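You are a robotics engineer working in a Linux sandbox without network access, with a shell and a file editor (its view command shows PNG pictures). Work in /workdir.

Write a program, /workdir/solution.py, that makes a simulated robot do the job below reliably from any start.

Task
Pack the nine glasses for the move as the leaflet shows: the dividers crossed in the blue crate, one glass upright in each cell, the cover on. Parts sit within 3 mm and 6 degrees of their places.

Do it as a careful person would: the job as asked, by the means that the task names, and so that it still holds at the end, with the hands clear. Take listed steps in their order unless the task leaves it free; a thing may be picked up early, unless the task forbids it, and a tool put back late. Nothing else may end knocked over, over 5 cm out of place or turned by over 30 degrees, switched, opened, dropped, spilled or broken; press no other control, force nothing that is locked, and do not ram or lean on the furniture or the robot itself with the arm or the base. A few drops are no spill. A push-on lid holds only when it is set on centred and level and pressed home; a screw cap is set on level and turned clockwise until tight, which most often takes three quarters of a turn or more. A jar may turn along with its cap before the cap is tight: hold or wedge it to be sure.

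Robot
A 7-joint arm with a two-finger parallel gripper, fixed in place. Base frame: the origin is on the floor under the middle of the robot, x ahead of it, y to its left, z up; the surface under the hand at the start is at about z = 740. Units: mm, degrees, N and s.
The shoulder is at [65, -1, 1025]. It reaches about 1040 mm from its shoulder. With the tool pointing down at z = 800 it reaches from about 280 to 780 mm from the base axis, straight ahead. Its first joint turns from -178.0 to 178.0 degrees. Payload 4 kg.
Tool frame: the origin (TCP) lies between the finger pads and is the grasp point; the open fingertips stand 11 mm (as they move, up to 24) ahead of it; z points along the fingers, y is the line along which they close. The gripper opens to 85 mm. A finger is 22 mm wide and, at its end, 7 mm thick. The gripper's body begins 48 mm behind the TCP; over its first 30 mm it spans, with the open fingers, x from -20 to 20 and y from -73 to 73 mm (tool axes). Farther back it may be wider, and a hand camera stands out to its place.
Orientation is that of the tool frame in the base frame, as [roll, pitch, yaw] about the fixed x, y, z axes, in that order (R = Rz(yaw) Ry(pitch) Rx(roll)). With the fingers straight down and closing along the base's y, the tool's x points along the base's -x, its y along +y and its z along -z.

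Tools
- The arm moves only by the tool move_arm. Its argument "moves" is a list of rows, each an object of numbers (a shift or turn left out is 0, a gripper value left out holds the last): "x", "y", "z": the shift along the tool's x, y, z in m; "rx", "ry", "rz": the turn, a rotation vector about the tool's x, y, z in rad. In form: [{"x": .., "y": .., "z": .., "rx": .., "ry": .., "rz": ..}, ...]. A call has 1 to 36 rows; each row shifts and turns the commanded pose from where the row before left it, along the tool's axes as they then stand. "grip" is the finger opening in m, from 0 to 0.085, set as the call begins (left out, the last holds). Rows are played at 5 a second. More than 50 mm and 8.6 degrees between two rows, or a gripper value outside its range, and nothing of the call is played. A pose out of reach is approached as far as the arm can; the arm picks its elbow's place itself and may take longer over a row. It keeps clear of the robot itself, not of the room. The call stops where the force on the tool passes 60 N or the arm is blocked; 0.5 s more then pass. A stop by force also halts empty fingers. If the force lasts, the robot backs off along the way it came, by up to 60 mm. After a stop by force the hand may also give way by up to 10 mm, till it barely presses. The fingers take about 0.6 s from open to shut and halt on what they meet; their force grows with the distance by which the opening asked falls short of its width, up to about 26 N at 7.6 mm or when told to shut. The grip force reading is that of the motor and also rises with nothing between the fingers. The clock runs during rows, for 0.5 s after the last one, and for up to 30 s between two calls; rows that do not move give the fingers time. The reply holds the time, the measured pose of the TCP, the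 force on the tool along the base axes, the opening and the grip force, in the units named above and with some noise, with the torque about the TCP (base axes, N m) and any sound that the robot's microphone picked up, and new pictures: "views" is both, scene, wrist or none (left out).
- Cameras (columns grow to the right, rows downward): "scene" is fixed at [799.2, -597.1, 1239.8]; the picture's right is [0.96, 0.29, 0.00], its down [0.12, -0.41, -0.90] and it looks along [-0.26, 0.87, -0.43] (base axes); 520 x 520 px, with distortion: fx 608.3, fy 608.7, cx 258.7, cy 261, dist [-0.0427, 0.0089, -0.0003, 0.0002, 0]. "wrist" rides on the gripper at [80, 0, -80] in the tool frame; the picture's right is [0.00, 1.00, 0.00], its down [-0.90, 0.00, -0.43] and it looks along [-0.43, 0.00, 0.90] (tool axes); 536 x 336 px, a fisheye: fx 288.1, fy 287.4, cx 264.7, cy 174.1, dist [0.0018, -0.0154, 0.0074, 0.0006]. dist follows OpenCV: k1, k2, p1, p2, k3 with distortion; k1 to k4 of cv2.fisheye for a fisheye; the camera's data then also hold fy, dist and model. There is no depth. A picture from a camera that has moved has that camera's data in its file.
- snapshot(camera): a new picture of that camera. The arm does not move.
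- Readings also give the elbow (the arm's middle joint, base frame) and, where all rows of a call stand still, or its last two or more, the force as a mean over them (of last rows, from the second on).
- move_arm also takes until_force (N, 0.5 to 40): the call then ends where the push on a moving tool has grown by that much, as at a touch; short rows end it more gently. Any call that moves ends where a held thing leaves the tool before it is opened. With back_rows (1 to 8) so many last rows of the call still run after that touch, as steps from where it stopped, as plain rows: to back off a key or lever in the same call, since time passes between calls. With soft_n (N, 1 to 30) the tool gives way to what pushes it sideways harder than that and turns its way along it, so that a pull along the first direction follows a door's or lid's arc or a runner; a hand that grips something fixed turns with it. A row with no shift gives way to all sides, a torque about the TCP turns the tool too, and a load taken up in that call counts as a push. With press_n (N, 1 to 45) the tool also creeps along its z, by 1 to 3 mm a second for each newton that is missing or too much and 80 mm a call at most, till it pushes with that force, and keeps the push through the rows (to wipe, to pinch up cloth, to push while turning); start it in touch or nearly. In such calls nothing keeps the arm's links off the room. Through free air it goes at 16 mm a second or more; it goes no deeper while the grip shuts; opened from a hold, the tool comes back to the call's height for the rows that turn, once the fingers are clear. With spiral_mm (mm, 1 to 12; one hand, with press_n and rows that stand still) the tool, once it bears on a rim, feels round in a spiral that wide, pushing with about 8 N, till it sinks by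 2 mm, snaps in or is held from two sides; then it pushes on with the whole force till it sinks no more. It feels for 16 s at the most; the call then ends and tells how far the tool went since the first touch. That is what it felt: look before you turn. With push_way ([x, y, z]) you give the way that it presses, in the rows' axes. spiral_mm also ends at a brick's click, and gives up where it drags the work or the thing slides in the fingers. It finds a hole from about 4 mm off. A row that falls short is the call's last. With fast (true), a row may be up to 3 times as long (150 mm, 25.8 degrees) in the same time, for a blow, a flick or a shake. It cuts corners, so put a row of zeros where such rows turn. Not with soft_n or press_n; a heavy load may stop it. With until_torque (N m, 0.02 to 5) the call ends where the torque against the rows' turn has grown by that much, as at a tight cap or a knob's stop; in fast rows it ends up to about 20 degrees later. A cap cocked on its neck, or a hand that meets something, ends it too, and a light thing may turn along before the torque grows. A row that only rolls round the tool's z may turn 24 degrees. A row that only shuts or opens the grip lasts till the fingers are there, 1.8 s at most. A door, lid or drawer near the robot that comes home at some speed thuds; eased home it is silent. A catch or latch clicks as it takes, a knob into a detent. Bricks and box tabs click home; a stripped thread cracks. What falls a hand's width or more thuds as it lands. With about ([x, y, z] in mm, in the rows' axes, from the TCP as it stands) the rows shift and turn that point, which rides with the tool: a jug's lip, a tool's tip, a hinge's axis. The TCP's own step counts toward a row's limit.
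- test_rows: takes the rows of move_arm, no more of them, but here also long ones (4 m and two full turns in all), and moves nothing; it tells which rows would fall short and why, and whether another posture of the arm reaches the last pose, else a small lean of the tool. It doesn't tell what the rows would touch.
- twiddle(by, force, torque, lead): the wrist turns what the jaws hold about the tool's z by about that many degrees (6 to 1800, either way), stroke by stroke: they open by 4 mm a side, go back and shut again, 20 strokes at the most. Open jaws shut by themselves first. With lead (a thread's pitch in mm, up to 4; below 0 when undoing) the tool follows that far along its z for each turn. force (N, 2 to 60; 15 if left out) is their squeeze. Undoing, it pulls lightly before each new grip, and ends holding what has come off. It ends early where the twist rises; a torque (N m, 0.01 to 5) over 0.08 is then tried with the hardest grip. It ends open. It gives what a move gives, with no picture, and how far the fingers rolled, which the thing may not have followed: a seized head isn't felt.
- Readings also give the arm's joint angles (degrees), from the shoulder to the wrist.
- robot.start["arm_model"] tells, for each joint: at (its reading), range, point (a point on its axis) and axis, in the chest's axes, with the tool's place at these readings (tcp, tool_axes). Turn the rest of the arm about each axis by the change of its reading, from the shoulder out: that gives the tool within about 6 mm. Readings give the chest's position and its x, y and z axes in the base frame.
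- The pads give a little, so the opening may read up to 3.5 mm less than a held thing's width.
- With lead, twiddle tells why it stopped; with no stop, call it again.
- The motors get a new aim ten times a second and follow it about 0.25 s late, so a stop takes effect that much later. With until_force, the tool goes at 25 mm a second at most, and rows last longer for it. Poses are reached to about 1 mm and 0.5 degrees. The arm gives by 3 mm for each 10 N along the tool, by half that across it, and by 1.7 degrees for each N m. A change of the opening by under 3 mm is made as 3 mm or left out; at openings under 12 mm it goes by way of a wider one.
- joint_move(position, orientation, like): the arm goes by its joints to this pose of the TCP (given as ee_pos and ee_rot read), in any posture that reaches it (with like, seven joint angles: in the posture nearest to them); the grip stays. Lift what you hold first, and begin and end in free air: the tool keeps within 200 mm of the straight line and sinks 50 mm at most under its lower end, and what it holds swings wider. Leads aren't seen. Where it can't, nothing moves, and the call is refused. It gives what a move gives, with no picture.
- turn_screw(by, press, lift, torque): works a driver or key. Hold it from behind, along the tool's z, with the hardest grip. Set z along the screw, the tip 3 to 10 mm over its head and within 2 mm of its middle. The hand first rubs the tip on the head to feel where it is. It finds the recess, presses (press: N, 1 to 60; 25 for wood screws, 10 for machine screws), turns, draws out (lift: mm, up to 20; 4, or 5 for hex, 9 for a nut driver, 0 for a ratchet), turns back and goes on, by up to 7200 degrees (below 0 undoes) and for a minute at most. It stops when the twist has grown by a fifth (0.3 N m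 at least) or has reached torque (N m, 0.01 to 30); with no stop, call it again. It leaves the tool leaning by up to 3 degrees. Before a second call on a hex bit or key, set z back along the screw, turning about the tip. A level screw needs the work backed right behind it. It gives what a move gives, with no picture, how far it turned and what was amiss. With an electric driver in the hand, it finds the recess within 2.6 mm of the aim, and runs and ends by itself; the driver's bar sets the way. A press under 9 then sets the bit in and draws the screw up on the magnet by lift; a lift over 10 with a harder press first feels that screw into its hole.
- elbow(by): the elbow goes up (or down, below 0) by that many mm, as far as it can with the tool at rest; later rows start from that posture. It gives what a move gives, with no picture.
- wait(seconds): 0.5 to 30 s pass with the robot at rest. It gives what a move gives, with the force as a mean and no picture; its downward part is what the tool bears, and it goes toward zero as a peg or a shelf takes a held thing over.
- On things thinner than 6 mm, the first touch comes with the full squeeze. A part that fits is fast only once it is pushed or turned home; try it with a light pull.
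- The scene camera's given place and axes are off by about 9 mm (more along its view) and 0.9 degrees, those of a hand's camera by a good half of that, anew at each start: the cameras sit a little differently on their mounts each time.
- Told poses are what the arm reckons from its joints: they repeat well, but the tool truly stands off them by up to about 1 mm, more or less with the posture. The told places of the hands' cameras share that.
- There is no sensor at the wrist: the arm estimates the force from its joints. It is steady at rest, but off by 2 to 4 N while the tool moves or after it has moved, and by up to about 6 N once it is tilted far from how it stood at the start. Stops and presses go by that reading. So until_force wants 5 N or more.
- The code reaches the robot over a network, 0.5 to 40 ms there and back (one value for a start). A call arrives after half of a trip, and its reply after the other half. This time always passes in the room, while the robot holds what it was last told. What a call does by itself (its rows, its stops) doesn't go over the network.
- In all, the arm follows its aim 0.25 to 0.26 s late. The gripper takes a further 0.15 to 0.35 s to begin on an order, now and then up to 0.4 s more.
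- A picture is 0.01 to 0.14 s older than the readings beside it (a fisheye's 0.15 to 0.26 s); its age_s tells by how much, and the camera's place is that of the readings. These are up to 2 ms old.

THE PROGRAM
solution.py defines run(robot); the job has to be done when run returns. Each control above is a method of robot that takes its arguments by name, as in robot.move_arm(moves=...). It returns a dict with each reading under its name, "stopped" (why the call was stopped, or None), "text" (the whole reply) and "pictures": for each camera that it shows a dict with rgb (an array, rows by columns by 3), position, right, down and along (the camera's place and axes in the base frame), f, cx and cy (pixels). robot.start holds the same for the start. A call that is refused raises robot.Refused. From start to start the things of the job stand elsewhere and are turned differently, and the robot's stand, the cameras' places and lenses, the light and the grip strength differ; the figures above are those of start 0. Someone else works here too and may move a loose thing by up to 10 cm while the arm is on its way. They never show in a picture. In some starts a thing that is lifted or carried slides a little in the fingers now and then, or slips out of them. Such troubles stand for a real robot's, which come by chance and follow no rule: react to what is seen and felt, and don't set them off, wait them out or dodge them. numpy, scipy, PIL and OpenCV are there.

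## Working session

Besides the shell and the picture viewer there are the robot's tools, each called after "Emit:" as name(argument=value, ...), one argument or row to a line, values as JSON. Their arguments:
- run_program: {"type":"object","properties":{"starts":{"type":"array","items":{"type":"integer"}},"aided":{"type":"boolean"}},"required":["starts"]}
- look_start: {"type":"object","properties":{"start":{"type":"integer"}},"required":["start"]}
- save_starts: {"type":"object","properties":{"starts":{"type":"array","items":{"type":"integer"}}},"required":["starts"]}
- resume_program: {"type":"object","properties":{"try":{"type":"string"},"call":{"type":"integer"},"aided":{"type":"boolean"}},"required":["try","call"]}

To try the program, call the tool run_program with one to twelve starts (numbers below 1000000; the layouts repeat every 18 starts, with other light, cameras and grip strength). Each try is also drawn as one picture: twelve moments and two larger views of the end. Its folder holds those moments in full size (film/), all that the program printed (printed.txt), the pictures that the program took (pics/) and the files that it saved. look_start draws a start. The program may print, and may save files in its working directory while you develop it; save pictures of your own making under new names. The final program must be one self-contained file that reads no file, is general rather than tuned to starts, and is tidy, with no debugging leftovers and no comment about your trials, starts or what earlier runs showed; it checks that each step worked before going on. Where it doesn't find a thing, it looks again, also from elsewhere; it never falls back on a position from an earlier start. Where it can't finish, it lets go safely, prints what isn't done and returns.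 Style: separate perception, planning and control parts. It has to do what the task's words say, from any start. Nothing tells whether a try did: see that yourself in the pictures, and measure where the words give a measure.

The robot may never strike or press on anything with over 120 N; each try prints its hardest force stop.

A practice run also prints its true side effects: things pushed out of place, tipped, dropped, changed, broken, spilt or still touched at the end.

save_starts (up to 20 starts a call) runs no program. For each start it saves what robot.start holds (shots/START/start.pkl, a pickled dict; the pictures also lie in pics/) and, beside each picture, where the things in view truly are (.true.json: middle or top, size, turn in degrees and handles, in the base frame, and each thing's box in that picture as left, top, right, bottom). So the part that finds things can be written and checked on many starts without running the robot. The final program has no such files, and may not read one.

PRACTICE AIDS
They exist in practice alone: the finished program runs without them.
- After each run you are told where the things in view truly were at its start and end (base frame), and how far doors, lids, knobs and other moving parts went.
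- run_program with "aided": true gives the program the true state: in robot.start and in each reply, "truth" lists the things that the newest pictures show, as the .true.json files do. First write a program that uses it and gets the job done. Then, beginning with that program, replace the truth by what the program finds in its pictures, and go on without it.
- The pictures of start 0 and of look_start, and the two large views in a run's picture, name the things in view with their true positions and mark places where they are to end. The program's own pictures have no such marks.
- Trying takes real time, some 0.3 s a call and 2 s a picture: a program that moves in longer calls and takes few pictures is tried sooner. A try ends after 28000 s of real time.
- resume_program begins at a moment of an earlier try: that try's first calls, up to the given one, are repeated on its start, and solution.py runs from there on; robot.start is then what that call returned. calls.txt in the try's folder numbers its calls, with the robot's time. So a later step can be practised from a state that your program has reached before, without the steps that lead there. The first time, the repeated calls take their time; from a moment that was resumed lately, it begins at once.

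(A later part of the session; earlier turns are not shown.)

```bash
cd /workdir/dev/parts; cat crate.py dividers.py glasses.py cover.py plan.py
```

```text
# --------------------------------------------------------------------------------------
# Perception: the crate, which also serves to calibrate the hand's camera
# --------------------------------------------------------------------------------------

def patches(mask, least):
    """The pixels of each connected patch of a mask, the largest first."""
    count, labels, stats, _ = cv2.connectedComponentsWithStats(mask.astype(np.uint8))
    order = [k for k in 1 + np.argsort(-stats[1:, cv2.CC_STAT_AREA]) if stats[k, cv2.CC_STAT_AREA] >= least]
    return [np.argwhere(labels == k)[:, ::-1] for k in order]


def over_crate(points, crate):
    return np.abs(crate.inverse()(points)[..., :2]).max(axis=-1) < RIM_HALF


def spot_crate(view, rim):
    """Roughly where the largest blue thing in a view stands."""
    blue = patches(view.share("blue") > 0.4, 400)
    return view.on_level(blue[0], rim - 20).mean(axis=0) + 20 * UP if blue else None


def find_crate(view, rim):
    """The middle of the crate's rim and its turn, in a view from above."""
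    for pixels in patches(view.share("blue") > 0.3, 2000)[:2]:
        middle, sides, angle = cv2.minAreaRect(view.on_level(pixels, rim - 10)[:, :2].astype(np.float32))
        if 160 < min(sides) and max(sides) < 240:
            fit = Fit([view], [(CRATE, "blue")], level([*middle, rim], angle), (20, 20, 15, 0, 0, 10), (14, 8, 4, 2))
            if fit.match > 0.5:
                return fit.pose
    return None


def calibrate(views, crate):
    """The camera's true seat on the hand and the crate's pose, from views of it all round."""
    slack = np.array([6, 6, 6, 0.6, 0.6, 0.6, 30, 30, 5, 10])

    def place(values):
        values = values * slack
        for view in views:
            view.camera = view.told.nudged(values[:6])
        return values[:6], crate @ level(values[6:9], values[9])

    def errors(values):
        pose = place(values)[1]
        misses = np.concatenate([edge.misses(pose) for edge in edges]) / scale
        return np.r_[np.sign(misses) * np.sqrt(np.log1p(misses ** 2)) * scale, values]

    values = np.zeros(len(slack))
    for reach in (22, 12, 6, 3, 2):
        pose = place(values)[1]
        edges = [Edges(view, CRATE, "blue", pose, reach) for view in views]
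        scale = max(0.5, reach / 4)
        values = least_squares(errors, values, max_nfev=15, x_scale="jac").x
    mount, pose = place(values)
    matches = [np.sum(np.abs(edge.misses(pose)) < 1.0) / max(edge.expected, 20) for edge in edges]
    return mount, pose, np.array(matches)


def refit_crate(view, crate):
    """The crate, which has a little play in its stops, as it stands in a new view."""
    fit = Fit([view], [(CRATE, "blue")], crate, (1.5, 1.5, 0, 0, 0, 0.5), (5, 2))
    return fit.pose if fit.match > 0.3 else None
# --------------------------------------------------------------------------------------
# Perception: the dividers
# --------------------------------------------------------------------------------------

def find_dividers(views, crate):
    """The dividers that stand on edge beside the crate, square to it."""
    top = crate.p[2] - RIM_HEIGHT + DIVIDER_HEIGHT
    found = []
    for yaw in (crate.yaw, crate.yaw + 90):
        points = grid(level(crate.p, yaw).at_height(top), 400, 400, 1.0)
        brown = agreed([view.read(view.brown, points) for view in views])
        strip, end = cv2.blur(brown, (int(DIVIDER_LENGTH), 3)), cv2.blur(brown, (20, 3))
        beside = np.maximum(np.roll(strip, 6, axis=0), np.roll(strip, -6, axis=0))
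        beyond = np.maximum(np.roll(end, 100, axis=1), np.roll(end, -100, axis=1))
        score = strip - np.maximum(beside, beyond)
        while score.max() > 12:
            row, column = np.unravel_index(score.argmax(), score.shape)
            found.append((score.max(), level(points[row, column], yaw).raised(-DIVIDER_HEIGHT / 2)))
            score[max(row - 12, 0):row + 13, max(column - 150, 0):column + 151] = 0
    best = max((score for score, _ in found), default=0)
    return [pose for score, pose in found if score > 0.45 * best and not over_crate(pose.p, crate)]


def slots_up(views, divider):
    """Whether the top edge of a divider is notched at the places of its slots."""
    along = np.arange(-75.0, 75.1, 0.5)
    points = divider.raised(DIVIDER_HEIGHT / 2)(np.outer(along, [1, 0, 0]))
    edge = agreed([view.read(view.brown, points) for view in views], least=1)
    dips = [edge[np.abs(along - slot) < 6].min() for slot in (-CELL_PITCH / 2, CELL_PITCH / 2)]
    return bool(np.mean(dips) < 0.65 * np.median(edge))


def fit_divider(views, guess):
    """Fits a divider whose height is known."""
    return Fit(views, [(DIVIDER, "brown")], guess, (3, 2, 0, 0, 0, 1.5), (12, 5, 2))


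def fit_divider_top(views, guess):
    """Fits the top edge of a divider, with its height and slope, to views from two sides."""
    return Fit(views, [(DIVIDER_TOP, "brown")], guess, (1, 2, 4, 0, 3, 2), (8, 4, 2))
# --------------------------------------------------------------------------------------
# Perception: the glasses
# --------------------------------------------------------------------------------------

def lying_pose(point, angle):
    """A glass on its side with its mouth towards the angle; its x axis points up."""
    taper = np.degrees((GLASS_RADIUS - GLASS_FOOT) / GLASS_HEIGHT)
    axes = np.column_stack([UP, np.cross(direction(angle), UP), direction(angle)])
    return Pose(axes @ turn_by([0, taper, 0]), point)


def stands(glass):
    return abs(glass.R[2, 2]) > 0.7


def fit_glass(views, guess, board, slack, reaches):
    """Fits a glass that rests on the board or on the table; its taper tells which way a lying one points."""
    if stands(guess):
        guesses, rise, free = [guess], GLASS_HEIGHT / 2, (slack, slack, 0, 0, 0, 0)
    else:
        guesses = [lying_pose(guess.p, angle_of(guess.R[:, 2]) + turn) for turn in (0, 180)]
        rise, free = (GLASS_RADIUS + GLASS_FOOT) / 2, (0, slack, slack, slack, 0, 0)
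    fits = [Fit(views, [(GLASS, "green")], pose.at_height(floor + rise), free, reaches)
            for pose in guesses for floor in (board, board - BOARD_THICKNESS)]
    return max(fits, key=lambda fit: fit.match)


def find_glasses(views, crate):
    """The glasses outside the crate, standing or lying, from the space that is green in all views."""
    board, step = crate.p[2] - RIM_HEIGHT, 3.0
    points = grid(crate.at_height(board), 690, 300, step)
    outside = ~over_crate(points, crate)
    masks = [ndimage.binary_fill_holes(view.share("green") > 0.075).astype(np.float32) for view in views]
    low, middle, high = (outside * agreed([view.read(mask, points + rise * UP) for view, mask in zip(views, masks)])
                         for rise in (18, 40, 62))
    x, y = np.meshgrid(*[np.arange(-15, 16) * step] * 2)
    shapes = [(np.minimum(low, np.minimum(middle, high)), np.hypot(x, y) < 23, None)]
    for angle in range(0, 180, 10):
        c, s, _ = direction(angle)
        shapes.append((low, (np.abs(x * c + y * s) < 39) & (np.abs(y * c - x * s) < 24), crate.yaw + angle))
    scores = np.array([cv2.filter2D(image, -1, shape / shape.sum()) for image, shape, _ in shapes])
    scores[0] += 0.2 * (scores[0] > 0.7)
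    found = []
    for _ in range(30):
        kind, row, column = np.unravel_index(scores.argmax(), scores.shape)
        if scores[kind, row, column] < 0.7:
            break
        point, angle = points[row, column], shapes[kind][2]
        fit = fit_glass(views, level(point) if angle is None else lying_pose(point, angle), board, 8, (6, 3, 2))
        if fit.match > 0.5 and all(np.linalg.norm(fit.pose.p - other.p) > 42 for other in found):
            found.append(fit.pose)
            scores[:, np.linalg.norm((points - fit.pose.p)[..., :2], axis=-1) < 42] = 0
        near = np.linalg.norm(points - point, axis=-1) < 12
        scores[slice(1) if angle is None else slice(1, None), near] = 0
    return found


def fit_rim(views, guess):
    """Fits the rim of a glass that stands in a cell."""
    return Fit(views, [(GLASS_RIM, "green")], guess, (3, 3, 0, 0, 0, 0), (8, 4, 2))


def stray_glass(view, glasses, around):
    """Whether there is green near a point that none of the known glasses accounts for."""
    known = np.zeros(view.size[::-1], np.uint8)
    for glass in glasses:
        outline = np.clip(view.project(glass(GLASS.corners * 1.2)), -2000, 2000)
        cv2.fillConvexPoly(known, cv2.convexHull(outline.astype(np.int32)), 1)
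    pixels = np.argwhere((view.share("green") > 0.11) & (known == 0))[:, ::-1]
    return np.sum(np.linalg.norm(view.on_level(pixels, around[2]) - around, axis=1) < 100) > 300


def fit_held_glass(views, guess, slack=(3, 0, 3, 0, 4, 0)):
    """Fits a glass in the fingers; unless told otherwise, it may have slid between pads that close along its y axis."""
    return Fit(views, [(GLASS, "green"), (GLASS_RIM, "green")], guess, slack, (12, 5, 2))
# --------------------------------------------------------------------------------------
# Perception: the cover
# --------------------------------------------------------------------------------------

def fit_cover(views, guess, slack, reaches):
    return Fit(views, [(COVER, "light"), (KNOB, "blue")], guess, slack, reaches)


def find_cover(views, crate):
    """The middle of the cover's top face and its turn, starting from its blue knob."""
    board, step = crate.p[2] - RIM_HEIGHT, 3.0
    masks = [(view.share("blue") > 0.25).astype(np.float32) for view in views]
    radius = np.hypot(*np.meshgrid(*[np.arange(-15, 16) * step] * 2))
    knob, around = radius < KNOB_RADIUS - 2, (radius > KNOB_RADIUS + 12) & (radius < 45)
    spots = []
    for rise in (0, 17, 34, 51):
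        points = grid(crate.at_height(board + COVER_HEIGHT + KNOB_HEIGHT - 4 + rise), 690, 400, step)
        blue = agreed([view.read(mask, points) for view, mask in zip(views, masks)])
        score = cv2.filter2D(blue, -1, knob / knob.sum() - 2 * around / around.sum())
        spots.append((score.max(), points.reshape(-1, 3)[score.argmax()] + (4 - KNOB_HEIGHT) * UP))
    for score, point in sorted(spots, key=lambda spot: -spot[0]):
        if score > 0.5:
            near = sorted(views, key=lambda view: np.linalg.norm(view.project(point) - view.centre))[:2]
            fit = max((fit_cover(near, level(point, yaw), (8, 8, 8, 3, 3, 8), (10, 5, 2)) for yaw in range(0, 90, 10)),
                      key=lambda fit: fit.match)
            if fit.match > 0.5:
                return fit.pose
    return None


def fit_held_cover(views, guess):
    return Fit(views, [(COVER, "light")], guess, (3, 3, 3, 3, 3, 3), (14, 6, 2))
# --------------------------------------------------------------------------------------
# Planning: the places of the parts, and grasps that the arm can reach with room to spare
# --------------------------------------------------------------------------------------

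def divider_seats():
    """The four places in the crate's frame, each with whether its divider has the slots up."""
    z, offsets = DIVIDER_HEIGHT / 2 - FLOOR_DEPTH, (CELL_PITCH / 2, -CELL_PITCH / 2)
    return ([(level([0, y, z], 0), True) for y in offsets]
            + [(level([x, 0, z], 90), False) for x in offsets])


def glass_seats():
    """The nine places in the crate's frame, row by row from the back."""
    pitch, z = CELL_PITCH + 0.3, GLASS_HEIGHT / 2 - FLOOR_DEPTH
    return [level([i * pitch, j * pitch, z]) for j in (1, 0, -1) for i in (-1, 0, 1)]


def cover_seat():
    return level([0, 0, COVER_SEAT])


def lift(part, below, crate):
    """How far a part has to rise for its underside, so far below its origin, to clear everything."""
    return max(crate.p[2] + CLEAR_HEIGHT + below - part.p[2], 30)


def clearance(tool, opening, obstacles, crate):
    """The least room between the hand and the obstacle points or the ends of the bench."""
    boxes = hand_boxes(opening)
    local = tool.inverse()(obstacles)
    gaps = np.maximum(np.maximum(boxes[:, None, 0] - local, local - boxes[:, None, 1]), 0)
    corners = np.array([boxes[:, pick, [0, 1, 2]] for pick in np.ndindex(2, 2, 2)]).reshape(-1, 3)
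    corners = (crate.inverse() @ tool)(corners)[:, :2]
    return min(np.linalg.norm(gaps, axis=-1).min(), (corners - BENCH_LOW).min(), (BENCH_HIGH - corners).min())


class Planner:
    """Chooses among tool poses by the arm's reach, the turn of its wrist and the room round the hand."""

    def __init__(self, start):
        model = start["arm_model"]
        joints = np.array(model["point"])
        self.shoulder = np.array(start["chest position"]) + [*joints[0, :2], joints[1, 2]]
        self.hand_length = np.linalg.norm(model["tcp"] - joints[5])
        self.upper_arm, self.forearm = np.linalg.norm(joints[[3, 5]] - joints[[1, 3]], axis=1)

    def bearing(self, point):
        """Direction of a point as seen from the arm's first joint."""
        return angle_of(point - self.shoulder)

    def wrist_turn(self, tool):
        """How far the hand is turned from pointing its camera away from the robot."""
        return wrap(tool.heading - self.bearing(tool.p))

    def stretch(self, tool):
        return np.linalg.norm(tool.backed(self.hand_length).p - self.shoulder) / (self.upper_arm + self.forearm)

    def wrist_angles(self, tool):
        """The angles of the last three joints, from the hand back, with the elbow held up."""
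        reach = tool.backed(self.hand_length).p - self.shoulder
        length = np.linalg.norm(reach)
        drop = np.arccos(np.clip((length ** 2 + self.forearm ** 2 - self.upper_arm ** 2) / (2 * length * self.forearm), -1, 1))
        forearm = tool_pose(reach, angle_of(reach), np.degrees(np.arccos(-reach[2] / length) - drop))
        return np.abs(Rotation.from_matrix(tool.R.T @ forearm.R).as_euler("ZYZ", degrees=True))

    def reachable(self, tool):
        roll, bend, twist = self.wrist_angles(tool)
        return 0.37 < self.stretch(tool) < 0.95 and max(roll, abs(self.wrist_turn(tool))) < 152 and bend > 15 and twist < 115

    def viewpoint(self, target, distance, heading, tilt, seat):
        """The tool pose from which the hand's camera looks at a point, drawn in as far as the reach asks."""
        tool = tool_pose(np.zeros(3), heading, tilt)
        tool = tool.shifted(target - (tool @ seat)([0, 0, distance]))
        for _ in range(30):
            if self.stretch(tool) > 0.93:
                tool = tool.shifted(-10 * direction(self.bearing(tool.p)))
            elif self.stretch(tool) < 0.42:
                tool = tool.shifted(10 * direction(self.bearing(tool.p)))
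        return tool

    def cost(self, tools, rise, opening=None, obstacles=None, crate=None):
        """How ill these poses suit the arm, if it also has to rise from them; infinite if they will not do."""
        if not all(self.reachable(tool) and self.reachable(tool.raised(rise)) for tool in tools):
            return np.inf
        room = 20 if obstacles is None else min(clearance(tool, opening, obstacles, crate) for tool in tools)
        if room < 2:
            return np.inf
        return 25 * max(12 - room, 0) + max(self.wrist_angles(tool) @ [0.5, 0, 0.3] for tool in tools)

    @staticmethod
    def cheapest(options):
        cost, choice = min(options, key=lambda option: option[0], default=(np.inf, None))
        return choice if np.isfinite(cost) else None

    def turned_seat(self, crate, seat, held, turns, hover):
        """Of the turns of a part that fill its place equally well, the one that suits the wrist."""
        seats = [seat @ level(np.zeros(3), turn) for turn in turns]
        return self.cheapest((self.cost([crate @ seat @ held.inverse()], hover), seat) for seat in seats)

    def divider_grasp(self, divider, obstacles, crate):
        """By the top edge between the slots, as far towards one end as fits, so that the camera sees that end."""
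        options = []
        for heading, tilt, depth in product((divider.yaw, divider.yaw + 180), TILTS, (8, -4)):
            offset = 12 - tilt / 3
            grasp = tool_pose(divider.p + offset * direction(heading), heading, tilt).raised(DIVIDER_HEIGHT / 2 - depth)
            cost = self.cost([grasp], DIVIDER_RISE, DIVIDER_OPENING, obstacles, crate)
            options.append((cost + 8 * tilt + 200 * (depth < 0), grasp))
        return self.cheapest(options)

    def glass_grasp(self, glass, seat, obstacles, crate):
        """From above, just under the rim, with the fingers where the neighbours leave most room."""
        options = []
        for tilt in TILTS:
            grip = tool_pose([0, 0, GLASS_HEIGHT / 2 - 12 + tilt / 9], 0, tilt).backed(10)
            if self.turned_seat(crate, seat, grip.inverse(), DIAGONALS, GLASS_HOVER + 10) is not None:
                for turn in np.arange(0, 360, 7.5):
                    grasp = level(glass.p, crate.yaw + turn) @ grip
                    rise = lift(glass, GLASS_HEIGHT / 2, crate)
                    options.append((self.cost([grasp], rise, GLASS_OPENING, obstacles, crate) + 8 * tilt, grasp))
        return self.cheapest(options)

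    def standing_up(self, glass, obstacles, crate):
        """For a glass that lies on the stage: a slanted grasp, and its upright pose after a quarter turn."""
        if np.any(np.abs(crate.inverse()(glass.p)[:2] - STAGE_MIDDLE) > STAGE_HALF + 20):
            return None
        heading = angle_of(-glass.R[:, 2])
        grasp = tool_pose(glass([4, 0, 8]), heading, 48)
        upright = level(glass.p, heading).at_height(crate.p[2] - RIM_HEIGHT + GLASS_HEIGHT / 2)
        tools = [grasp, upright @ glass.inverse() @ grasp]
        tools += [tool.backed(60) for tool in tools]
        return (grasp, upright) if np.isfinite(self.cost(tools, 20, GLASS_OPENING, obstacles, crate)) else None

    def bringing_over(self, glass, obstacles, crate):
        """For a lying glass: a grasp across it or by its ends, its opening, and a pose to lay it on the stage."""
        height = crate.p[2] - RIM_HEIGHT + (GLASS_RADIUS + GLASS_FOOT) / 2
        places = []
        for shift in sorted(np.ndindex(3, 5), key=lambda k: abs(k[0] - 1) + abs(k[1] - 2)):
            spot = crate([*(STAGE_MIDDLE + STAGE_HALF * (np.array(shift) / [1, 2] - 1)), 0])
            if np.linalg.norm((obstacles - spot)[:, :2], axis=1).min() > 70:
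                for turn in (0, 20, -20, 90, -90):
                    place = lying_pose(spot, crate.yaw + turn).at_height(height)
                    ready = self.standing_up(place, obstacles, crate) is not None
                    places.append((place, len(places) + abs(turn) + 400 * (not ready)))
            if sum(extra < 400 for _, extra in places) >= 4:
                break
        options, rise = [], lift(glass, GLASS_RADIUS, crate)
        for turn, tilt in product((0, 90, 180, 270), TILTS):
            opening = END_OPENING if turn % 180 else GLASS_OPENING - 4
            grasp = tool_pose(glass.p, angle_of(glass.R[:, 2]) + turn, tilt).backed(10)
            if np.isfinite(self.cost([grasp], rise, opening, obstacles, crate)):
                for place, extra in places:
                    cost = self.cost([grasp, place @ glass.inverse() @ grasp], rise, opening, obstacles, crate)
                    options.append((cost + extra + 8 * tilt + 150 * bool(turn % 180), (grasp, opening, place)))
        return self.cheapest(options)

    def cover_grasp(self, cover, crate):
        """By the knob, with the fingers leaning outwards as far as the reach asks."""
        heading, rise = self.bearing(cover.p) - cover.yaw, lift(cover, COVER_HEIGHT, crate)
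        for tilt in range(0, 50, 5):
            grasp = cover @ tool_pose([0, 0, KNOB_HEIGHT + min(tilt / 10, 2)], heading, tilt)
            if self.stretch(grasp.raised(rise)) < 0.93:
                return grasp
        return None
```

```bash
cd /workdir/dev/parts; cat control.py job.py
```

```text
# --------------------------------------------------------------------------------------
# Control: the arm
# --------------------------------------------------------------------------------------

class Setback(Exception):
    """A step did not go as planned; it may be tried again."""


class Arm:
    """Moves the tool to poses given in the base frame, and takes pictures."""

    def __init__(self, robot, planner):
        self.robot, self.planner = robot, planner
        self.note(robot.start)
        self.seat = self.pose.inverse() @ told_pose(robot.start["pictures"]["wrist"])
        self.mount = np.zeros(6)
        self.width = None

    def note(self, reply):
        self.pose = Pose(Rotation.from_euler("xyz", reply["ee_rot"], degrees=True).as_matrix(), reply["ee_pos"])
        self.opening = reply["opening"]
        self.last_joint = reply["joint angles"][-1]
        self.stopped = reply["stopped"]

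    def rows(self, start, goal, step):
        """Rows from one pose to another; the hand turns the way that its last joint allows.

        With a part in it, the hand's lean turns along, so that the part stays level. Empty, it leans
        over by the shortest way, which keeps the wrist from straightening.
        """
        planner = self.planner
        wound = planner.wrist_turn(start)
        if abs(wound) > 160:
            wound = self.last_joint + wrap(wound - self.last_joint)
        turn = planner.wrist_turn(goal) - wound + wrap(planner.bearing(goal.p) - planner.bearing(start.p))
        swing = 0 if self.width is None else turn
        lean = turn_z(-swing) @ goal.lean - start.lean
        count = int(max(np.linalg.norm(goal.p - start.p) / step, (abs(turn) + np.linalg.norm(lean)) / 7.5)) + 1
        weights = np.ones(count) if count < 3 else np.r_[0.5, np.ones(count - 1), 0.5]
        rows, last = [], start
        for s in np.cumsum(weights) / weights.sum():
            upright = tool_pose(start.p + s * (goal.p - start.p), start.heading + s * turn)
            pose = Pose(turn_by(turn_z(s * swing) @ (start.lean + s * lean)) @ upright.R, upright.p)
            change = last.inverse() @ pose
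            values = np.r_[change.p / 1000, Rotation.from_matrix(change.R).as_rotvec()]
            rows.append(dict(zip(("x", "y", "z", "rx", "ry", "rz"), map(float, values))))
            last = pose
        return rows

    def play(self, goals, step, rest, **options):
        """Goes through the poses in straight lines; tells whether the move was stopped."""
        rows, last = [], self.pose
        for goal in goals:
            rows += self.rows(last, goal, step)
            last = goal
        rows += [{"x": 0.0}] * rest
        for first in range(0, len(rows), 36):
            self.note(self.robot.move_arm(moves=rows[first:first + 36], **options))
            if self.stopped:
                break
        stopped = self.stopped
        if self.width is not None:
            if stopped:
                self.note(self.robot.wait(seconds=0.5))
            if self.opening < self.width - min(self.width / 2, 6):
                self.width = None
                raise Setback("the part slipped out of the fingers")
        return bool(stopped)

    def move(self, *goals, step=40.0, rest=2, **options):
        if self.play(goals, step, rest, **options):
            raise Setback("a move through free air was stopped")

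    def touch(self, goal):
        """Goes slowly towards a pose; tells whether it met something."""
        return self.play([goal], 5.0, 0, until_force=8)

    def settle(self, goal, tolerance=0.3):
        """Goes to a pose nearby and trims away what the tool is still off it."""
        for _ in range(4):
            error = self.pose.inverse() @ goal
            if np.linalg.norm(error.p) < tolerance and error.angle < tolerance:
                return
            self.move(goal, step=20.0)
        if np.linalg.norm(self.pose.p - goal.p) > 2:
            raise Setback("the arm cannot reach the pose")

    def travel(self, goal, height, opening=None):
        """Goes to a pose by way of a safe height."""
        if self.pose.p[2] < height - 5:
            self.move(self.pose.at_height(height), step=25.0, rest=0)
        way = [goal.at_height(height)] if goal.p[2] < height - 5 else []
        self.move(*way, goal, rest=3, **({} if opening is None else {"grip": opening / 1000}))

    def open(self, opening):
        self.width = None
        self.move(rest=1, grip=opening / 1000)
        self.move()

    def shut(self, width):
        """Shuts the fingers on a part of about this width."""
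        self.open(0.0)
        if not -min(width / 2, 4) < self.opening - width < 3:
            raise Setback("the fingers did not close on the part")
        self.width = self.opening

    def view(self, camera="wrist"):
        return View(self.robot.snapshot(camera=camera)["pictures"][camera], self.seat, self.opening, self.mount)
# --------------------------------------------------------------------------------------
# Control: the job
# --------------------------------------------------------------------------------------

class GiveUp(Exception):
    """A step failed again and again."""


def need(condition, trouble):
    if not condition:
        raise Setback(trouble)


def fitted(fit, least, trouble):
    need(fit.match > least, trouble)
    return fit.pose


class Job:
    """Packs the crate step by step, and keeps what is known of the things on the bench."""

    def __init__(self, robot):
        self.planner = Planner(robot.start)
        self.arm = Arm(robot, self.planner)
        self.crate = self.cover = self.origin = None
        self.dividers, self.glasses, self.packed = [], [], []
        self.steps = [("finding the crate", self.locate_crate)]
        self.steps += [(f"divider {k + 1}", partial(self.set_divider, *seat)) for k, seat in enumerate(divider_seats())]
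        self.steps += [(f"glass {k + 1}", partial(self.pack_glass, seat)) for k, seat in enumerate(glass_seats())]
        self.steps += [("the cover", self.put_cover)]

    def work(self):
        while self.steps:
            name, step = self.steps[0]
            for attempt in range(8):
                try:
                    step(again=attempt > 0)
                    break
                except Setback as setback:
                    print(f"{name}: {setback}")
                    self.let_go()
            else:
                raise GiveUp(name)
            self.steps.pop(0)

    @property
    def rim(self):
        return TABLE_GUESS + BOARD_THICKNESS + RIM_HEIGHT if self.crate is None else self.crate.p[2]

    @property
    def board(self):
        return self.rim - RIM_HEIGHT

    def obstacles(self, but=None):
        """Points on the things that the hand has to keep off."""
        things = [(CRATE, self.crate)] + [(GLASS, glass) for glass in self.glasses + self.packed if glass is not but]
        if self.cover is not None:
            things += [(COVER, self.cover), (KNOB, self.cover)]
        return np.concatenate([pose(solid.points[::3 if solid is GLASS else 1]) for solid, pose in things])

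    # Looking round

    def go(self, goal, opening):
        """Takes the empty hand to a pose, over everything on the bench."""
        self.arm.travel(goal, self.rim + CLEAR_HEIGHT + 35, opening)
        return self.arm.view()

    def look(self, target, distance, heading, tilt=25):
        return self.go(self.planner.viewpoint(target, distance, heading, tilt, self.arm.seat), END_OPENING)

    def look_down(self, spots, distance=300):
        return [self.look(self.crate([x, y, 0]), distance, self.crate.yaw + 90) for x, y in spots]

    def search_crate(self):
        """Looks for the crate where the fixed camera shows blue, and else all over the bench."""
        spots = [spot_crate(self.arm.view("scene"), self.rim)]
        spots += [(self.planner.shoulder + 520 * direction(angle)) * [1, 1, 0] + self.rim * UP for angle in (0, 45, 90, -45)]
        for spot in spots:
            for _ in range(2):
                if spot is not None:
                    view = self.look(spot, 330, self.planner.bearing(spot))
                    crate = find_crate(view, self.rim)
                    if crate is not None:
                        return crate, view
                    spot = spot_crate(view, self.rim)
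        raise Setback("the crate is not in sight")

    def locate_crate(self, again=False):
        """Finds the crate and the side of its rack, calibrates the hand's camera and surveys the bench."""
        crate, overview = self.search_crate()
        bearing = self.planner.bearing(crate.p)
        views = [overview] + [self.look(crate.p + aside * direction(bearing + 90), distance, bearing + turn, tilt)
                              for turn, distance, tilt, aside in CALIBRATION_VIEWS]
        right = bearing - 90 + wrap(crate.yaw - bearing, 90)
        for turn in (0, 180, 90, -90):
            self.crate = level(crate.p, right + turn)
            rack = self.look_down(RACK_SPOTS)
            self.arm.mount, self.crate, matches = calibrate(views + rack, self.crate)
            need(np.median(matches) > 0.7, "the views of the crate do not agree")
            self.note_dividers(rack + [overview])
            if len(self.dividers) >= 4:
                self.note_bench(rack + [overview] + self.look_down(BENCH_SPOTS))
                return
        raise Setback("the dividers are not in sight")

    def note_dividers(self, views):
        self.dividers = [(divider, slots_up(views, divider)) for divider in find_dividers(views, self.crate)]

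    def note_bench(self, views):
        self.glasses = find_glasses(views, self.crate)
        self.cover = find_cover(views, self.crate)

    def check_crate(self):
        """A view of the crate from above, in which it is found anew."""
        view, = self.look_down([(0, -20)], 260)
        crate = refit_crate(view, self.crate) or find_crate(view, self.rim) or self.search_crate()[0]
        self.crate = level(crate.p, self.crate.yaw + wrap(crate.yaw - self.crate.yaw, 90)).at_height(self.rim)
        return view

    # Taking and putting down

    def take(self, grasp, opening, width, rise):
        """Goes round a part with the open fingers and shuts them."""
        self.origin = grasp, opening, rise
        self.arm.settle(grasp.backed(min(np.linalg.norm(grasp.p - self.arm.pose.p), 50)), 0.6)
        need(not self.arm.touch(grasp), "the fingers met something on their way to the part")
        self.arm.shut(width)

    def carry(self, goal):
        self.arm.travel(goal, self.arm.pose.p[2] + self.origin[2])

    def align(self, seat, held, hover, measure, in_crate=True):
        """Steers the held part over its seat; gives the tool pose at which it will sit there."""
        for _ in range(3):
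            view = self.arm.view()
            if in_crate:
                crate = refit_crate(view, self.crate)
                need(crate is not None, "the crate is not where it was")
                self.crate = crate
            part = fitted(measure([view], view.tool @ held), 0.3, "the part does not sit in the fingers as it did")
            held = view.tool.inverse() @ part
            goal = self.crate @ seat @ part.inverse() @ self.arm.pose
            error = self.arm.pose.inverse() @ goal.raised(hover)
            self.arm.settle(goal.raised(hover))
            if np.linalg.norm(error.p) < 3 and error.angle < 2:
                break
        return goal

    def lower(self, goal, tolerance):
        """Lowers the held part until it rests, which has to be at the goal's height, and lets go."""
        for _ in range(2):
            self.arm.touch(goal.raised(-6))
            if self.arm.pose.p[2] - goal.p[2] < tolerance:
                self.arm.open(self.origin[1])
                return
            self.arm.move(self.arm.pose.raised(4))
        raise Setback("the part does not go all the way down")

    def let_go(self):
        """Puts back what the hand holds, or else sets it down where it is, and draws the hand back."""
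        arm = self.arm
        if arm.width is not None:
            grasp, _, rise = self.origin
            with suppress(Setback):
                arm.travel(grasp.raised(min(rise, 60)), grasp.p[2] + rise)
        if arm.width is not None:
            with suppress(Setback):
                arm.touch(arm.pose.at_height(self.origin[0].p[2] - 4))
        with suppress(Setback):
            if self.origin is not None and arm.opening < self.origin[1] - 3:
                arm.open(self.origin[1])
            if arm.pose.p[2] < self.rim + CLEAR_HEIGHT + 30:
                arm.move(arm.pose.backed(50), step=20.0)

    # The dividers

    def divider_seated(self, seat):
        """Looks at a divider's place from straight above and from the side."""
        place = self.crate @ seat
        bearing = self.planner.bearing(place.p)
        heading = bearing + wrap(place.yaw - bearing, 180)
        views = [self.look(place([0, aside, 0]), 220, heading, 10) for aside in (0, 80)]
        fit = fit_divider_top(views, place)
        error = place.inverse() @ fit.pose
        return fit.match > 0.45 and np.linalg.norm(error.p) < 3.5 and error.angle < 3

    def set_divider(self, seat, up, again):
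        if again:
            self.check_crate()
            if self.divider_seated(seat):
                return
            self.note_dividers(self.look_down(RACK_SPOTS + [(190, -60)]))
        choices = [divider for divider, slots in self.dividers if slots == up]
        need(choices, "no such divider is in sight")
        divider = min(choices, key=lambda pose: np.linalg.norm(pose.p - self.crate.p))
        self.dividers = [item for item in self.dividers if item[0] is not divider]
        grasp = self.planner.divider_grasp(divider, self.obstacles(), self.crate)
        need(grasp is not None, "there is no room to take the divider")

        view = self.go(grasp.backed(90), DIVIDER_OPENING)
        seen = fitted(fit_divider([view], divider), 0.6, "the divider has moved")
        need(slots_up([view], seen) == up, "the divider's slots point the wrong way")
        self.take(seen @ divider.inverse() @ grasp, DIVIDER_OPENING, DIVIDER_THICKNESS, DIVIDER_RISE)
        held = self.arm.pose.inverse() @ seen

        seat = self.planner.turned_seat(self.crate, seat, held, (0, 180), DIVIDER_RISE)
        need(seat is not None, "the divider's place is out of reach")
        self.carry((self.crate @ seat @ held.inverse()).raised(DIVIDER_HOVER))
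        self.lower(self.align(seat, held, DIVIDER_HOVER, fit_divider), 7)
        self.arm.move(self.arm.pose.backed(50), step=20.0, rest=0)
        need(self.divider_seated(seat), "the divider does not sit in its place")

    # The glasses

    def replace_glass(self, old, *new):
        self.glasses = [glass for glass in self.glasses if glass is not old] + list(new)

    def close_in(self, glass, grasp, opening, back):
        """Goes to just before a grasp and finds the glass there; gives None if it lies the other way round."""
        view = self.go(grasp.backed(back), opening)
        seen = fitted(fit_glass([view], glass, self.board, 6, (12, 5, 2)), 0.55, "the glass has moved")
        self.replace_glass(glass, seen)
        need(not stray_glass(view, self.glasses + self.packed, seen.p), "another glass has come near")
        return seen if seen.R[:, 2] @ glass.R[:, 2] > 0 else None

    def pack_glass(self, seat, again):
        if again:
            view = self.check_crate()
            self.note_bench([view] + self.look_down(BENCH_SPOTS))
            if fit_rim([view], self.crate @ seat).match > 0.6:
                return self.centre_glass(view, seat)
        for _ in range(6):
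            if self.advance_glass(seat):
                return
        raise Setback("the glass does not come to stand")

    def advance_glass(self, seat):
        """Packs a standing glass, or else brings a lying one a step on; tells whether the cell is filled."""
        for glass in sorted(self.glasses, key=lambda pose: (not stands(pose), np.linalg.norm(pose.p - self.crate.p))):
            around = self.obstacles(but=glass), self.crate
            if stands(glass):
                if grasp := self.planner.glass_grasp(glass, seat, *around):
                    self.insert_glass(glass, grasp, seat)
                    return True
            elif plan := self.planner.standing_up(glass, *around):
                return self.stand_up(glass, *plan)
            elif plan := self.planner.bringing_over(glass, *around):
                return self.bring_over(glass, *plan)
        raise Setback("no glass that can be taken is in sight")

    def hold_glass(self, guess, slack):
        view = self.arm.view()
        return view.tool.inverse() @ fitted(fit_held_glass([view], guess, slack), 0.3, "the glass is not between the fingers")

    def insert_glass(self, glass, grasp, seat):
        seen = self.close_in(glass, grasp, GLASS_OPENING, 50)
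        rise = lift(seen, GLASS_HEIGHT / 2, self.crate)
        self.take(grasp.shifted(seen.p - glass.p), GLASS_OPENING, 2 * GLASS_RADIUS, rise)
        held = self.hold_glass(level(seen.p, grasp.heading), (3, 3, 0, 0, 0, 0))
        self.replace_glass(seen)

        turned = self.planner.turned_seat(self.crate, seat, held, DIAGONALS, GLASS_HOVER)
        need(turned is not None, "the cell is out of reach")
        self.carry((self.crate @ turned @ held.inverse()).raised(GLASS_HOVER))
        self.lower(self.align(turned, held, GLASS_HOVER, fit_held_glass), 4)
        self.arm.move(self.arm.pose.backed(75), rest=3)
        self.centre_glass(self.arm.view(), seat)

    def centre_glass(self, view, seat):
        """Checks a glass in its cell, and sets it nearer to the middle if it is off."""
        for _ in range(3):
            self.crate = refit_crate(view, self.crate) or self.crate
            glass = fitted(fit_rim([view], self.crate @ seat), 0.5, "the glass does not stand in its cell")
            shift = (self.crate(seat.p) - glass.p) * [1, 1, 0]
            if np.linalg.norm(shift) < 2.3:
                break
            grasp = self.planner.glass_grasp(glass, seat, self.obstacles(), self.crate)
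            need(grasp is not None, "there is no room to take the glass again")
            self.go(grasp.backed(50), GLASS_OPENING)
            self.take(grasp, GLASS_OPENING, 2 * GLASS_RADIUS, 10)
            self.arm.move(grasp.raised(8), step=10.0)
            self.arm.settle(grasp.shifted(shift).raised(8))
            self.lower(grasp.shifted(shift), 4)
            view = self.go(self.arm.pose.backed(75), GLASS_OPENING)
        self.packed.append(glass)

    def bring_over(self, glass, grasp, opening, place):
        """Lays a lying glass on the free stage beside the crate, with its mouth towards the crate."""
        seen = self.close_in(glass, grasp, opening, 70)
        if seen is not None:
            rise = lift(seen, GLASS_RADIUS, self.crate)
            width = GLASS_HEIGHT if opening == END_OPENING else GLASS_RADIUS + GLASS_FOOT
            self.take(seen @ glass.inverse() @ grasp, opening, width, rise)
            goal = place @ glass.inverse() @ grasp
            self.carry(goal.raised(20))
            self.lower(goal, 8)
            self.arm.move(self.arm.pose.backed(50), step=20.0)
            self.replace_glass(seen, place)

    def stand_up(self, glass, grasp, upright):
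        """Takes a lying glass aslant, turns it by a quarter turn and stands it where it lay."""
        seen = self.close_in(glass, grasp, GLASS_OPENING, 60)
        if seen is not None:
            self.take(seen @ glass.inverse() @ grasp, GLASS_OPENING, GLASS_RADIUS + GLASS_FOOT, 45)
            held = self.hold_glass(seen, (0, 3, 3, 2, 0, 0))
            self.carry((upright @ held.inverse()).raised(15))
            self.lower(self.align(self.crate.inverse() @ upright, held, 15, fit_held_glass, in_crate=False), 5)
            self.arm.move(self.arm.pose.backed(60), step=20.0)
            self.replace_glass(seen, upright)

    # The cover

    def cover_seated(self):
        views = self.look_down([(0, -20)], 300)
        fit = fit_cover(views, self.crate @ cover_seat(), (3, 3, 3, 2, 2, 3), (8, 4, 2))
        error = (self.crate @ cover_seat()).inverse() @ fit.pose
        return fit.match > 0.5 and np.linalg.norm(error.p) < 3 and error.angle < 3

    def put_cover(self, again):
        if again or self.cover is None:
            if again and self.cover_seated():
                return
            near = (300, -60) if self.cover is None else self.crate.inverse()(self.cover.p)[:2]
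            self.cover = (find_cover(self.look_down([np.add(near, shift) for shift in ((-70, 0), (70, 0))]), self.crate)
                          or find_cover(self.look_down(BENCH_SPOTS + RACK_SPOTS), self.crate))
            need(self.cover is not None, "the cover is not in sight")
        else:
            view = self.check_crate()
            need(all(fit_rim([view], self.crate @ seat).match > 0.4 for seat in glass_seats()), "a cell looks empty")
        grasp = self.planner.cover_grasp(self.cover, self.crate)
        need(grasp is not None, "the cover is out of reach")

        view = self.go(grasp.backed(45), KNOB_OPENING)
        seen = fitted(fit_cover([view], self.cover, (6, 6, 2, 1, 1, 5), (12, 5, 2)), 0.5, "the cover has moved")
        rise = lift(seen, COVER_HEIGHT, self.crate)
        self.take(seen @ self.cover.inverse() @ grasp, KNOB_OPENING, 2 * KNOB_RADIUS, rise)
        held = self.arm.pose.inverse() @ seen

        seat = self.planner.turned_seat(self.crate, cover_seat(), held, (0, 90, 180, 270), COVER_HOVER)
        need(seat is not None, "the cover's place is out of reach")
        self.carry((self.crate @ seat @ held.inverse()).raised(COVER_HOVER))
        self.lower(self.align(seat, held, COVER_HOVER, fit_held_cover, in_crate=False), 4)
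        self.cover = self.crate @ seat
        self.arm.move(self.arm.pose.backed(60), step=20.0)
        need(self.cover_seated(), "the cover does not sit on the crate")


def run(robot):
    job = Job(robot)
    try:
        job.work()
        print("The crate is packed.")
    except (GiveUp, robot.Refused):
        with suppress(robot.Refused):
            job.let_go()
        print("Not done:", ", ".join(name for name, _ in job.steps))
```

```bash
cd /workdir/dev; cat debug.py build.py ed.py lib.py t_plan.py t_seat.py
```

```text
# ---- development wrapper (never part of the final program) ----
import pickle, sys, traceback, builtins
np.set_printoptions(precision=1, suppress=True, linewidth=200)
OUT, LOG, STATE = [], [], {}
def print(*a):
    OUT.append(' '.join(map(str, a))); builtins.print(*a)
def note(*a):
    OUT.append('    ' + ' '.join(map(str, a)))
def stack():
    f, names = sys._getframe(2), []
    while f:
        if isinstance(f.f_locals.get('self'), Job) and f.f_code.co_name[0] != '<': names.append(f.f_code.co_name)
        f = f.f_back
    return '/'.join(names[::-1][1:])
class Spy:
    def __init__(self, robot): self.r, self.start, self.Refused, self.seen = robot, robot.start, robot.Refused, {}
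    def __getattr__(self, name):
        def call(**k):
            rep = getattr(self.r, name)(**k); arm = STATE['job'].arm; STATE['n'] = STATE.get('n', 0) + 1
            STATE['truth'] = rep.get('truth', [])
            if name == 'snapshot':
                pic = dict(rep['pictures'][k['camera']]); job = STATE['job']
                pic['rgb'] = cv2.imencode('.png', pic['rgb'])[1]
                LOG.append(dict(tag=stack(), pic=pic, truth=rep.get('truth'), R=arm.pose.R, p=arm.pose.p, opening=arm.opening, seat=(arm.seat.R, arm.seat.p), mount=arm.mount,
                                crate=None if job.crate is None else (job.crate.R, job.crate.p), call=STATE['n']))
                q = STATE.get('q', [0] * 7); m = job.planner.wrist_angles(arm.pose); LOG[-1]['q'] = q
                note(f"#{len(LOG) - 1} call {STATE['n']} {stack()}", f'JOINTS {q} model {m[::-1]}' if np.abs(np.abs(q[4:]) - m[::-1]).max() > 25 or abs(q[6]) > 155 or q[5] < 12 else '')
            else:
                if rep['stopped'] or 'until_force' in k or rep.get('sound') or 'sound' in rep['text']:
                    note(f"call {STATE['n']} t={rep['time_s']} {stack()} p={rep['ee_pos']} F={rep['wrist_force']} op={rep['opening']} stop={str(rep['stopped'])[:60]} {rep.get('sound', '')}")
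                elif 'short' in rep['text'] or 'reach' in rep['text']: note(f"call {STATE['n']} {stack()} SHORT", rep['text'].replace('\n', ' ')[200:700])
                STATE['q'] = rep['joint angles']; STATE['t0'] = STATE.get('t', 0)
                if rep['time_s'] - STATE['t0'] > 1.5 + 0.25 * len(k.get('moves', [])) + (9 if 'until_force' in k else 0): note(f"call {STATE['n']} SLOW {rep['time_s'] - STATE['t0']:.1f} rows {len(k.get('moves', []))}")
                STATE['j7'] = max(STATE.get('j7', 0), abs(rep['joint angles'][6])) if STATE['n'] > 3 else 0; STATE['t'] = rep['time_s']
            return rep
        return call
_fitted = fitted
def fitted(fit, least, trouble):
    near = min(STATE['truth'], key=lambda t: np.linalg.norm(t['centre'] - fit.pose.p), default=None)
    e = STATE['job'].crate.inverse() @ fit.pose
    note(f"  fit {fit.match:.2f} [{trouble[:22]}] in crate {e.p} up {np.degrees(e.R[2, :2])}", '' if near is None else f"- truth {fit.pose.p - near['centre']} tilt {near['tilt']}")
    return _fitted(fit, least, trouble)
_top = fit_divider_top
def fit_divider_top(views, guess):
    f = _top(views, guess); e = guess.inverse() @ f.pose; note(f'  top {f.match:.2f} {e.p} {e.angle:.1f}'); return f
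_run = run
def run(robot):
    init = Job.__init__
    def spy_init(self, r): STATE['job'] = self; init(self, r)
    Job.__init__ = spy_init
    nb = Job.note_bench
    def spy_bench(self, views):
        nb(self, views); c = self.crate.inverse()
        note('crate', self.crate.p, round(self.crate.yaw, 2), 'mount', self.arm.mount, 'cover', None if self.cover is None else c(self.cover.p), 'dividers', [(int(c(d.p)[0]), u) for d, u in self.dividers])
        note('glasses', len(self.glasses), [(*c(g.p)[:2].round().astype(int).tolist(), 'up' if stands(g) else int(angle_of(g.R[:, 2]))) for g in self.glasses])
    Job.note_bench = spy_bench
    try: _run(Spy(robot))
    except Exception: print(traceback.format_exc())
    finally:
        print('time', STATE.get('t'), 'j7', STATE.get('j7'), 'pics', len(LOG))
        pickle.dump(LOG, open('log.pkl', 'wb')); open('out.txt', 'w').write('\n'.join(OUT))
import sys
ORDER='head consts geom shapes camera crate dividers glasses cover plan control job'.split()
parts=[open(f'/workdir/dev/parts/{p}.py').read().strip('\n')+'\n' for p in ORDER]
src=parts[0]+'\n'+'\n\n'.join(parts[1:])
if 'final' not in sys.argv:
    src+=open('/workdir/dev/debug.py').read()
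    for extra in sys.argv[1:]: src+='\n'+open(extra).read()
open('/workdir/solution.py','w').write(src); compile(src,'solution.py','exec'); print(len(src.splitlines()),'lines')
class Ed:
    def __init__(s,p): s.p='/workdir/dev/'+(p if p.endswith('.py') else f'parts/{p}.py'); s.s=open(s.p).read()
    def rep(s,a,b):
        assert s.s.count(a)==1,(a,s.s.count(a)); s.s=s.s.replace(a,b); open(s.p,'w').write(s.s); return s
    def between(s,a,b,new):
        i=s.s.index(a); j=len(s.s) if b is None else s.s.index(b,i); s.s=s.s[:i]+new+s.s[j:]; open(s.p,'w').write(s.s); return s
import sys,pickle,glob,os
sys.path.insert(0,'/workdir/dev')
from mont import mont
ORDER=[p for p in 'head consts geom shapes camera crate dividers glasses cover plan control job'.split() if os.path.exists(f'/workdir/dev/parts/{p}.py')]
SRC='\n\n'.join(open(f'/workdir/dev/parts/{p}.py').read().strip('\n')+'\n' for p in ORDER)
exec(compile(SRC,'/workdir/dev/_all.py','exec')); open('/workdir/dev/_all.py','w').write(SRC)
np.set_printoptions(precision=2,suppress=True,linewidth=170)
def load(run):
    L=pickle.load(open(f'/workdir/runs/{run}/log.pkl','rb'))
    for l in L:
        if l['pic']['rgb'].ndim<3: l['pic']['rgb']=cv2.imdecode(l['pic']['rgb'],1)
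    return L
def mk(l,mount=None):
    v=View(l['pic'],Pose(*l['seat']) if 'seat' in l else Pose(l['R'],l['p']).inverse()@told_pose(l['pic']),l['opening'],l.get('mount',np.zeros(6)) if mount is None else mount); v.rgb=l['pic']['rgb']; v.l=l; return v
def draw(v,items=(),fit=None,S=2,crop=None):
    im=cv2.resize(np.ascontiguousarray(v.rgb[...,::-1]),None,fx=S,fy=S,interpolation=cv2.INTER_CUBIC)
    P=lambda q:(int(round((q[0]+.5)*S-.5)),int(round((q[1]+.5)*S-.5)))
    for solid,pose in items:
        pts=pose(solid.outline(pose.inverse()(v.camera.p))[0])
        for q,h in zip(v.project(pts),v.hidden(pts)):
            if np.abs(q).max()<2000: cv2.circle(im,P(q),1 if S>1 else 0,(255,0,255) if h else (0,255,255),-1)
    if fit is not None:
        for e in fit:
            if e.view is v:
                for q in e.pixels: cv2.circle(im,P(q),1 if S>1 else 0,(0,0,255),-1)
    if crop: im=im[crop[1]*S:crop[3]*S,crop[0]*S:crop[2]*S]
    return im
RUNS=['005_start2','006_start3','006_start8','006_start11','006_start12']
from lib import *
import json,time
tl=lambda g:int(round(np.degrees(np.arccos(min(1,-g.R[2,2])))))
for k in map(int,sys.argv[1:] or range(18)):
    s=pickle.load(open(f'/workdir/shots/{k}/start.pkl','rb')); P=Planner(s); T={}
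    for f in glob.glob(f'/workdir/shots/{k}/pics/*.true.json'):
        j=json.load(open(f)); j=j if isinstance(j,list) else j.get('things',j)
        for t in j: T[(t['name'],tuple(t['centre']))]=t
    T=list(T.values()); ds=sorted([t['centre'] for t in T if 'divider' in t['name']]); C=level(np.array(ds[0])-143*direction(-45),-45).at_height(804.4)
    class R: start=s
    J=Job(R); J.crate=C; cv=[t for t in T if 'cover' in t['name']][0]; J.cover=level(cv['centre'],cv['yaw']).raised(14)
    J.glasses=[level(t['centre']) if t['tilt']<45 else lying_pose(t['centre'],132) for t in T if 'juice' in t['name']]
    g=P.cover_grasp(J.cover,C); seat=P.turned_seat(C,cover_seat(),g.inverse()@J.cover,(0,90,180,270),COVER_HOVER)
    dv=[]
    for d,(st,_) in zip(ds,divider_seats()):
        D=level(d,45); gr=P.divider_grasp(D,J.obstacles(),C)
        dv.append(None if gr is None else (tl(gr),int(gr.p[2]),P.turned_seat(C,st,gr.inverse()@D,(0,180),DIVIDER_RISE) is not None))
    out=[f'{k} C {C.p[:2].round()} n {len(J.glasses)} covertilt {tl(g)} {seat is not None} div',dv,'\n    ']
    seats=glass_seats(); rooms=[]; t0=time.time()
    while J.glasses:
        for gl in sorted(J.glasses,key=lambda p:(not stands(p),np.linalg.norm(p.p-C.p))):
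            sit=J.obstacles(but=gl),C
            if stands(gl):
                g=P.glass_grasp(gl,seats[0],*sit)
                if g: rooms.append(f'{int(clearance(g,66,*sit))}/{tl(g)}'); J.replace_glass(gl); J.packed.append(C@seats.pop(0)); break
            elif pl:=P.standing_up(gl,*sit): rooms.append('S'); J.replace_glass(gl,pl[1]); break
            elif pl:=P.bringing_over(gl,*sit):
                rooms.append(f'B{pl[1]:.0f}/{tl(pl[0])} turn {P.wrist_turn(pl[0]):.0f} to {C.inverse()(pl[2].p)[:2].round()} {angle_of(pl[2].R[:,2]):.0f}'); J.replace_glass(gl,pl[2]); break
        else: rooms.append('STUCK'); break
    print(*out,*rooms,' t',round(time.time()-t0,1))
from lib import *
for r in ['006_start3']:
    L=load(r)
    for l in L[:34]:
        if l['pic']['model']!='fisheye': continue
        v=mk(l); h=v.tool.inverse()@v.told
        print(l['tag'].ljust(12),h.p,Rotation.from_matrix(h.R).as_euler('zyx',degrees=True),l['pic'].get('age_s'), Rotation.from_matrix(l['R']).as_euler('xyz',degrees=True))
print([k for k in L[0]['pic']])
```

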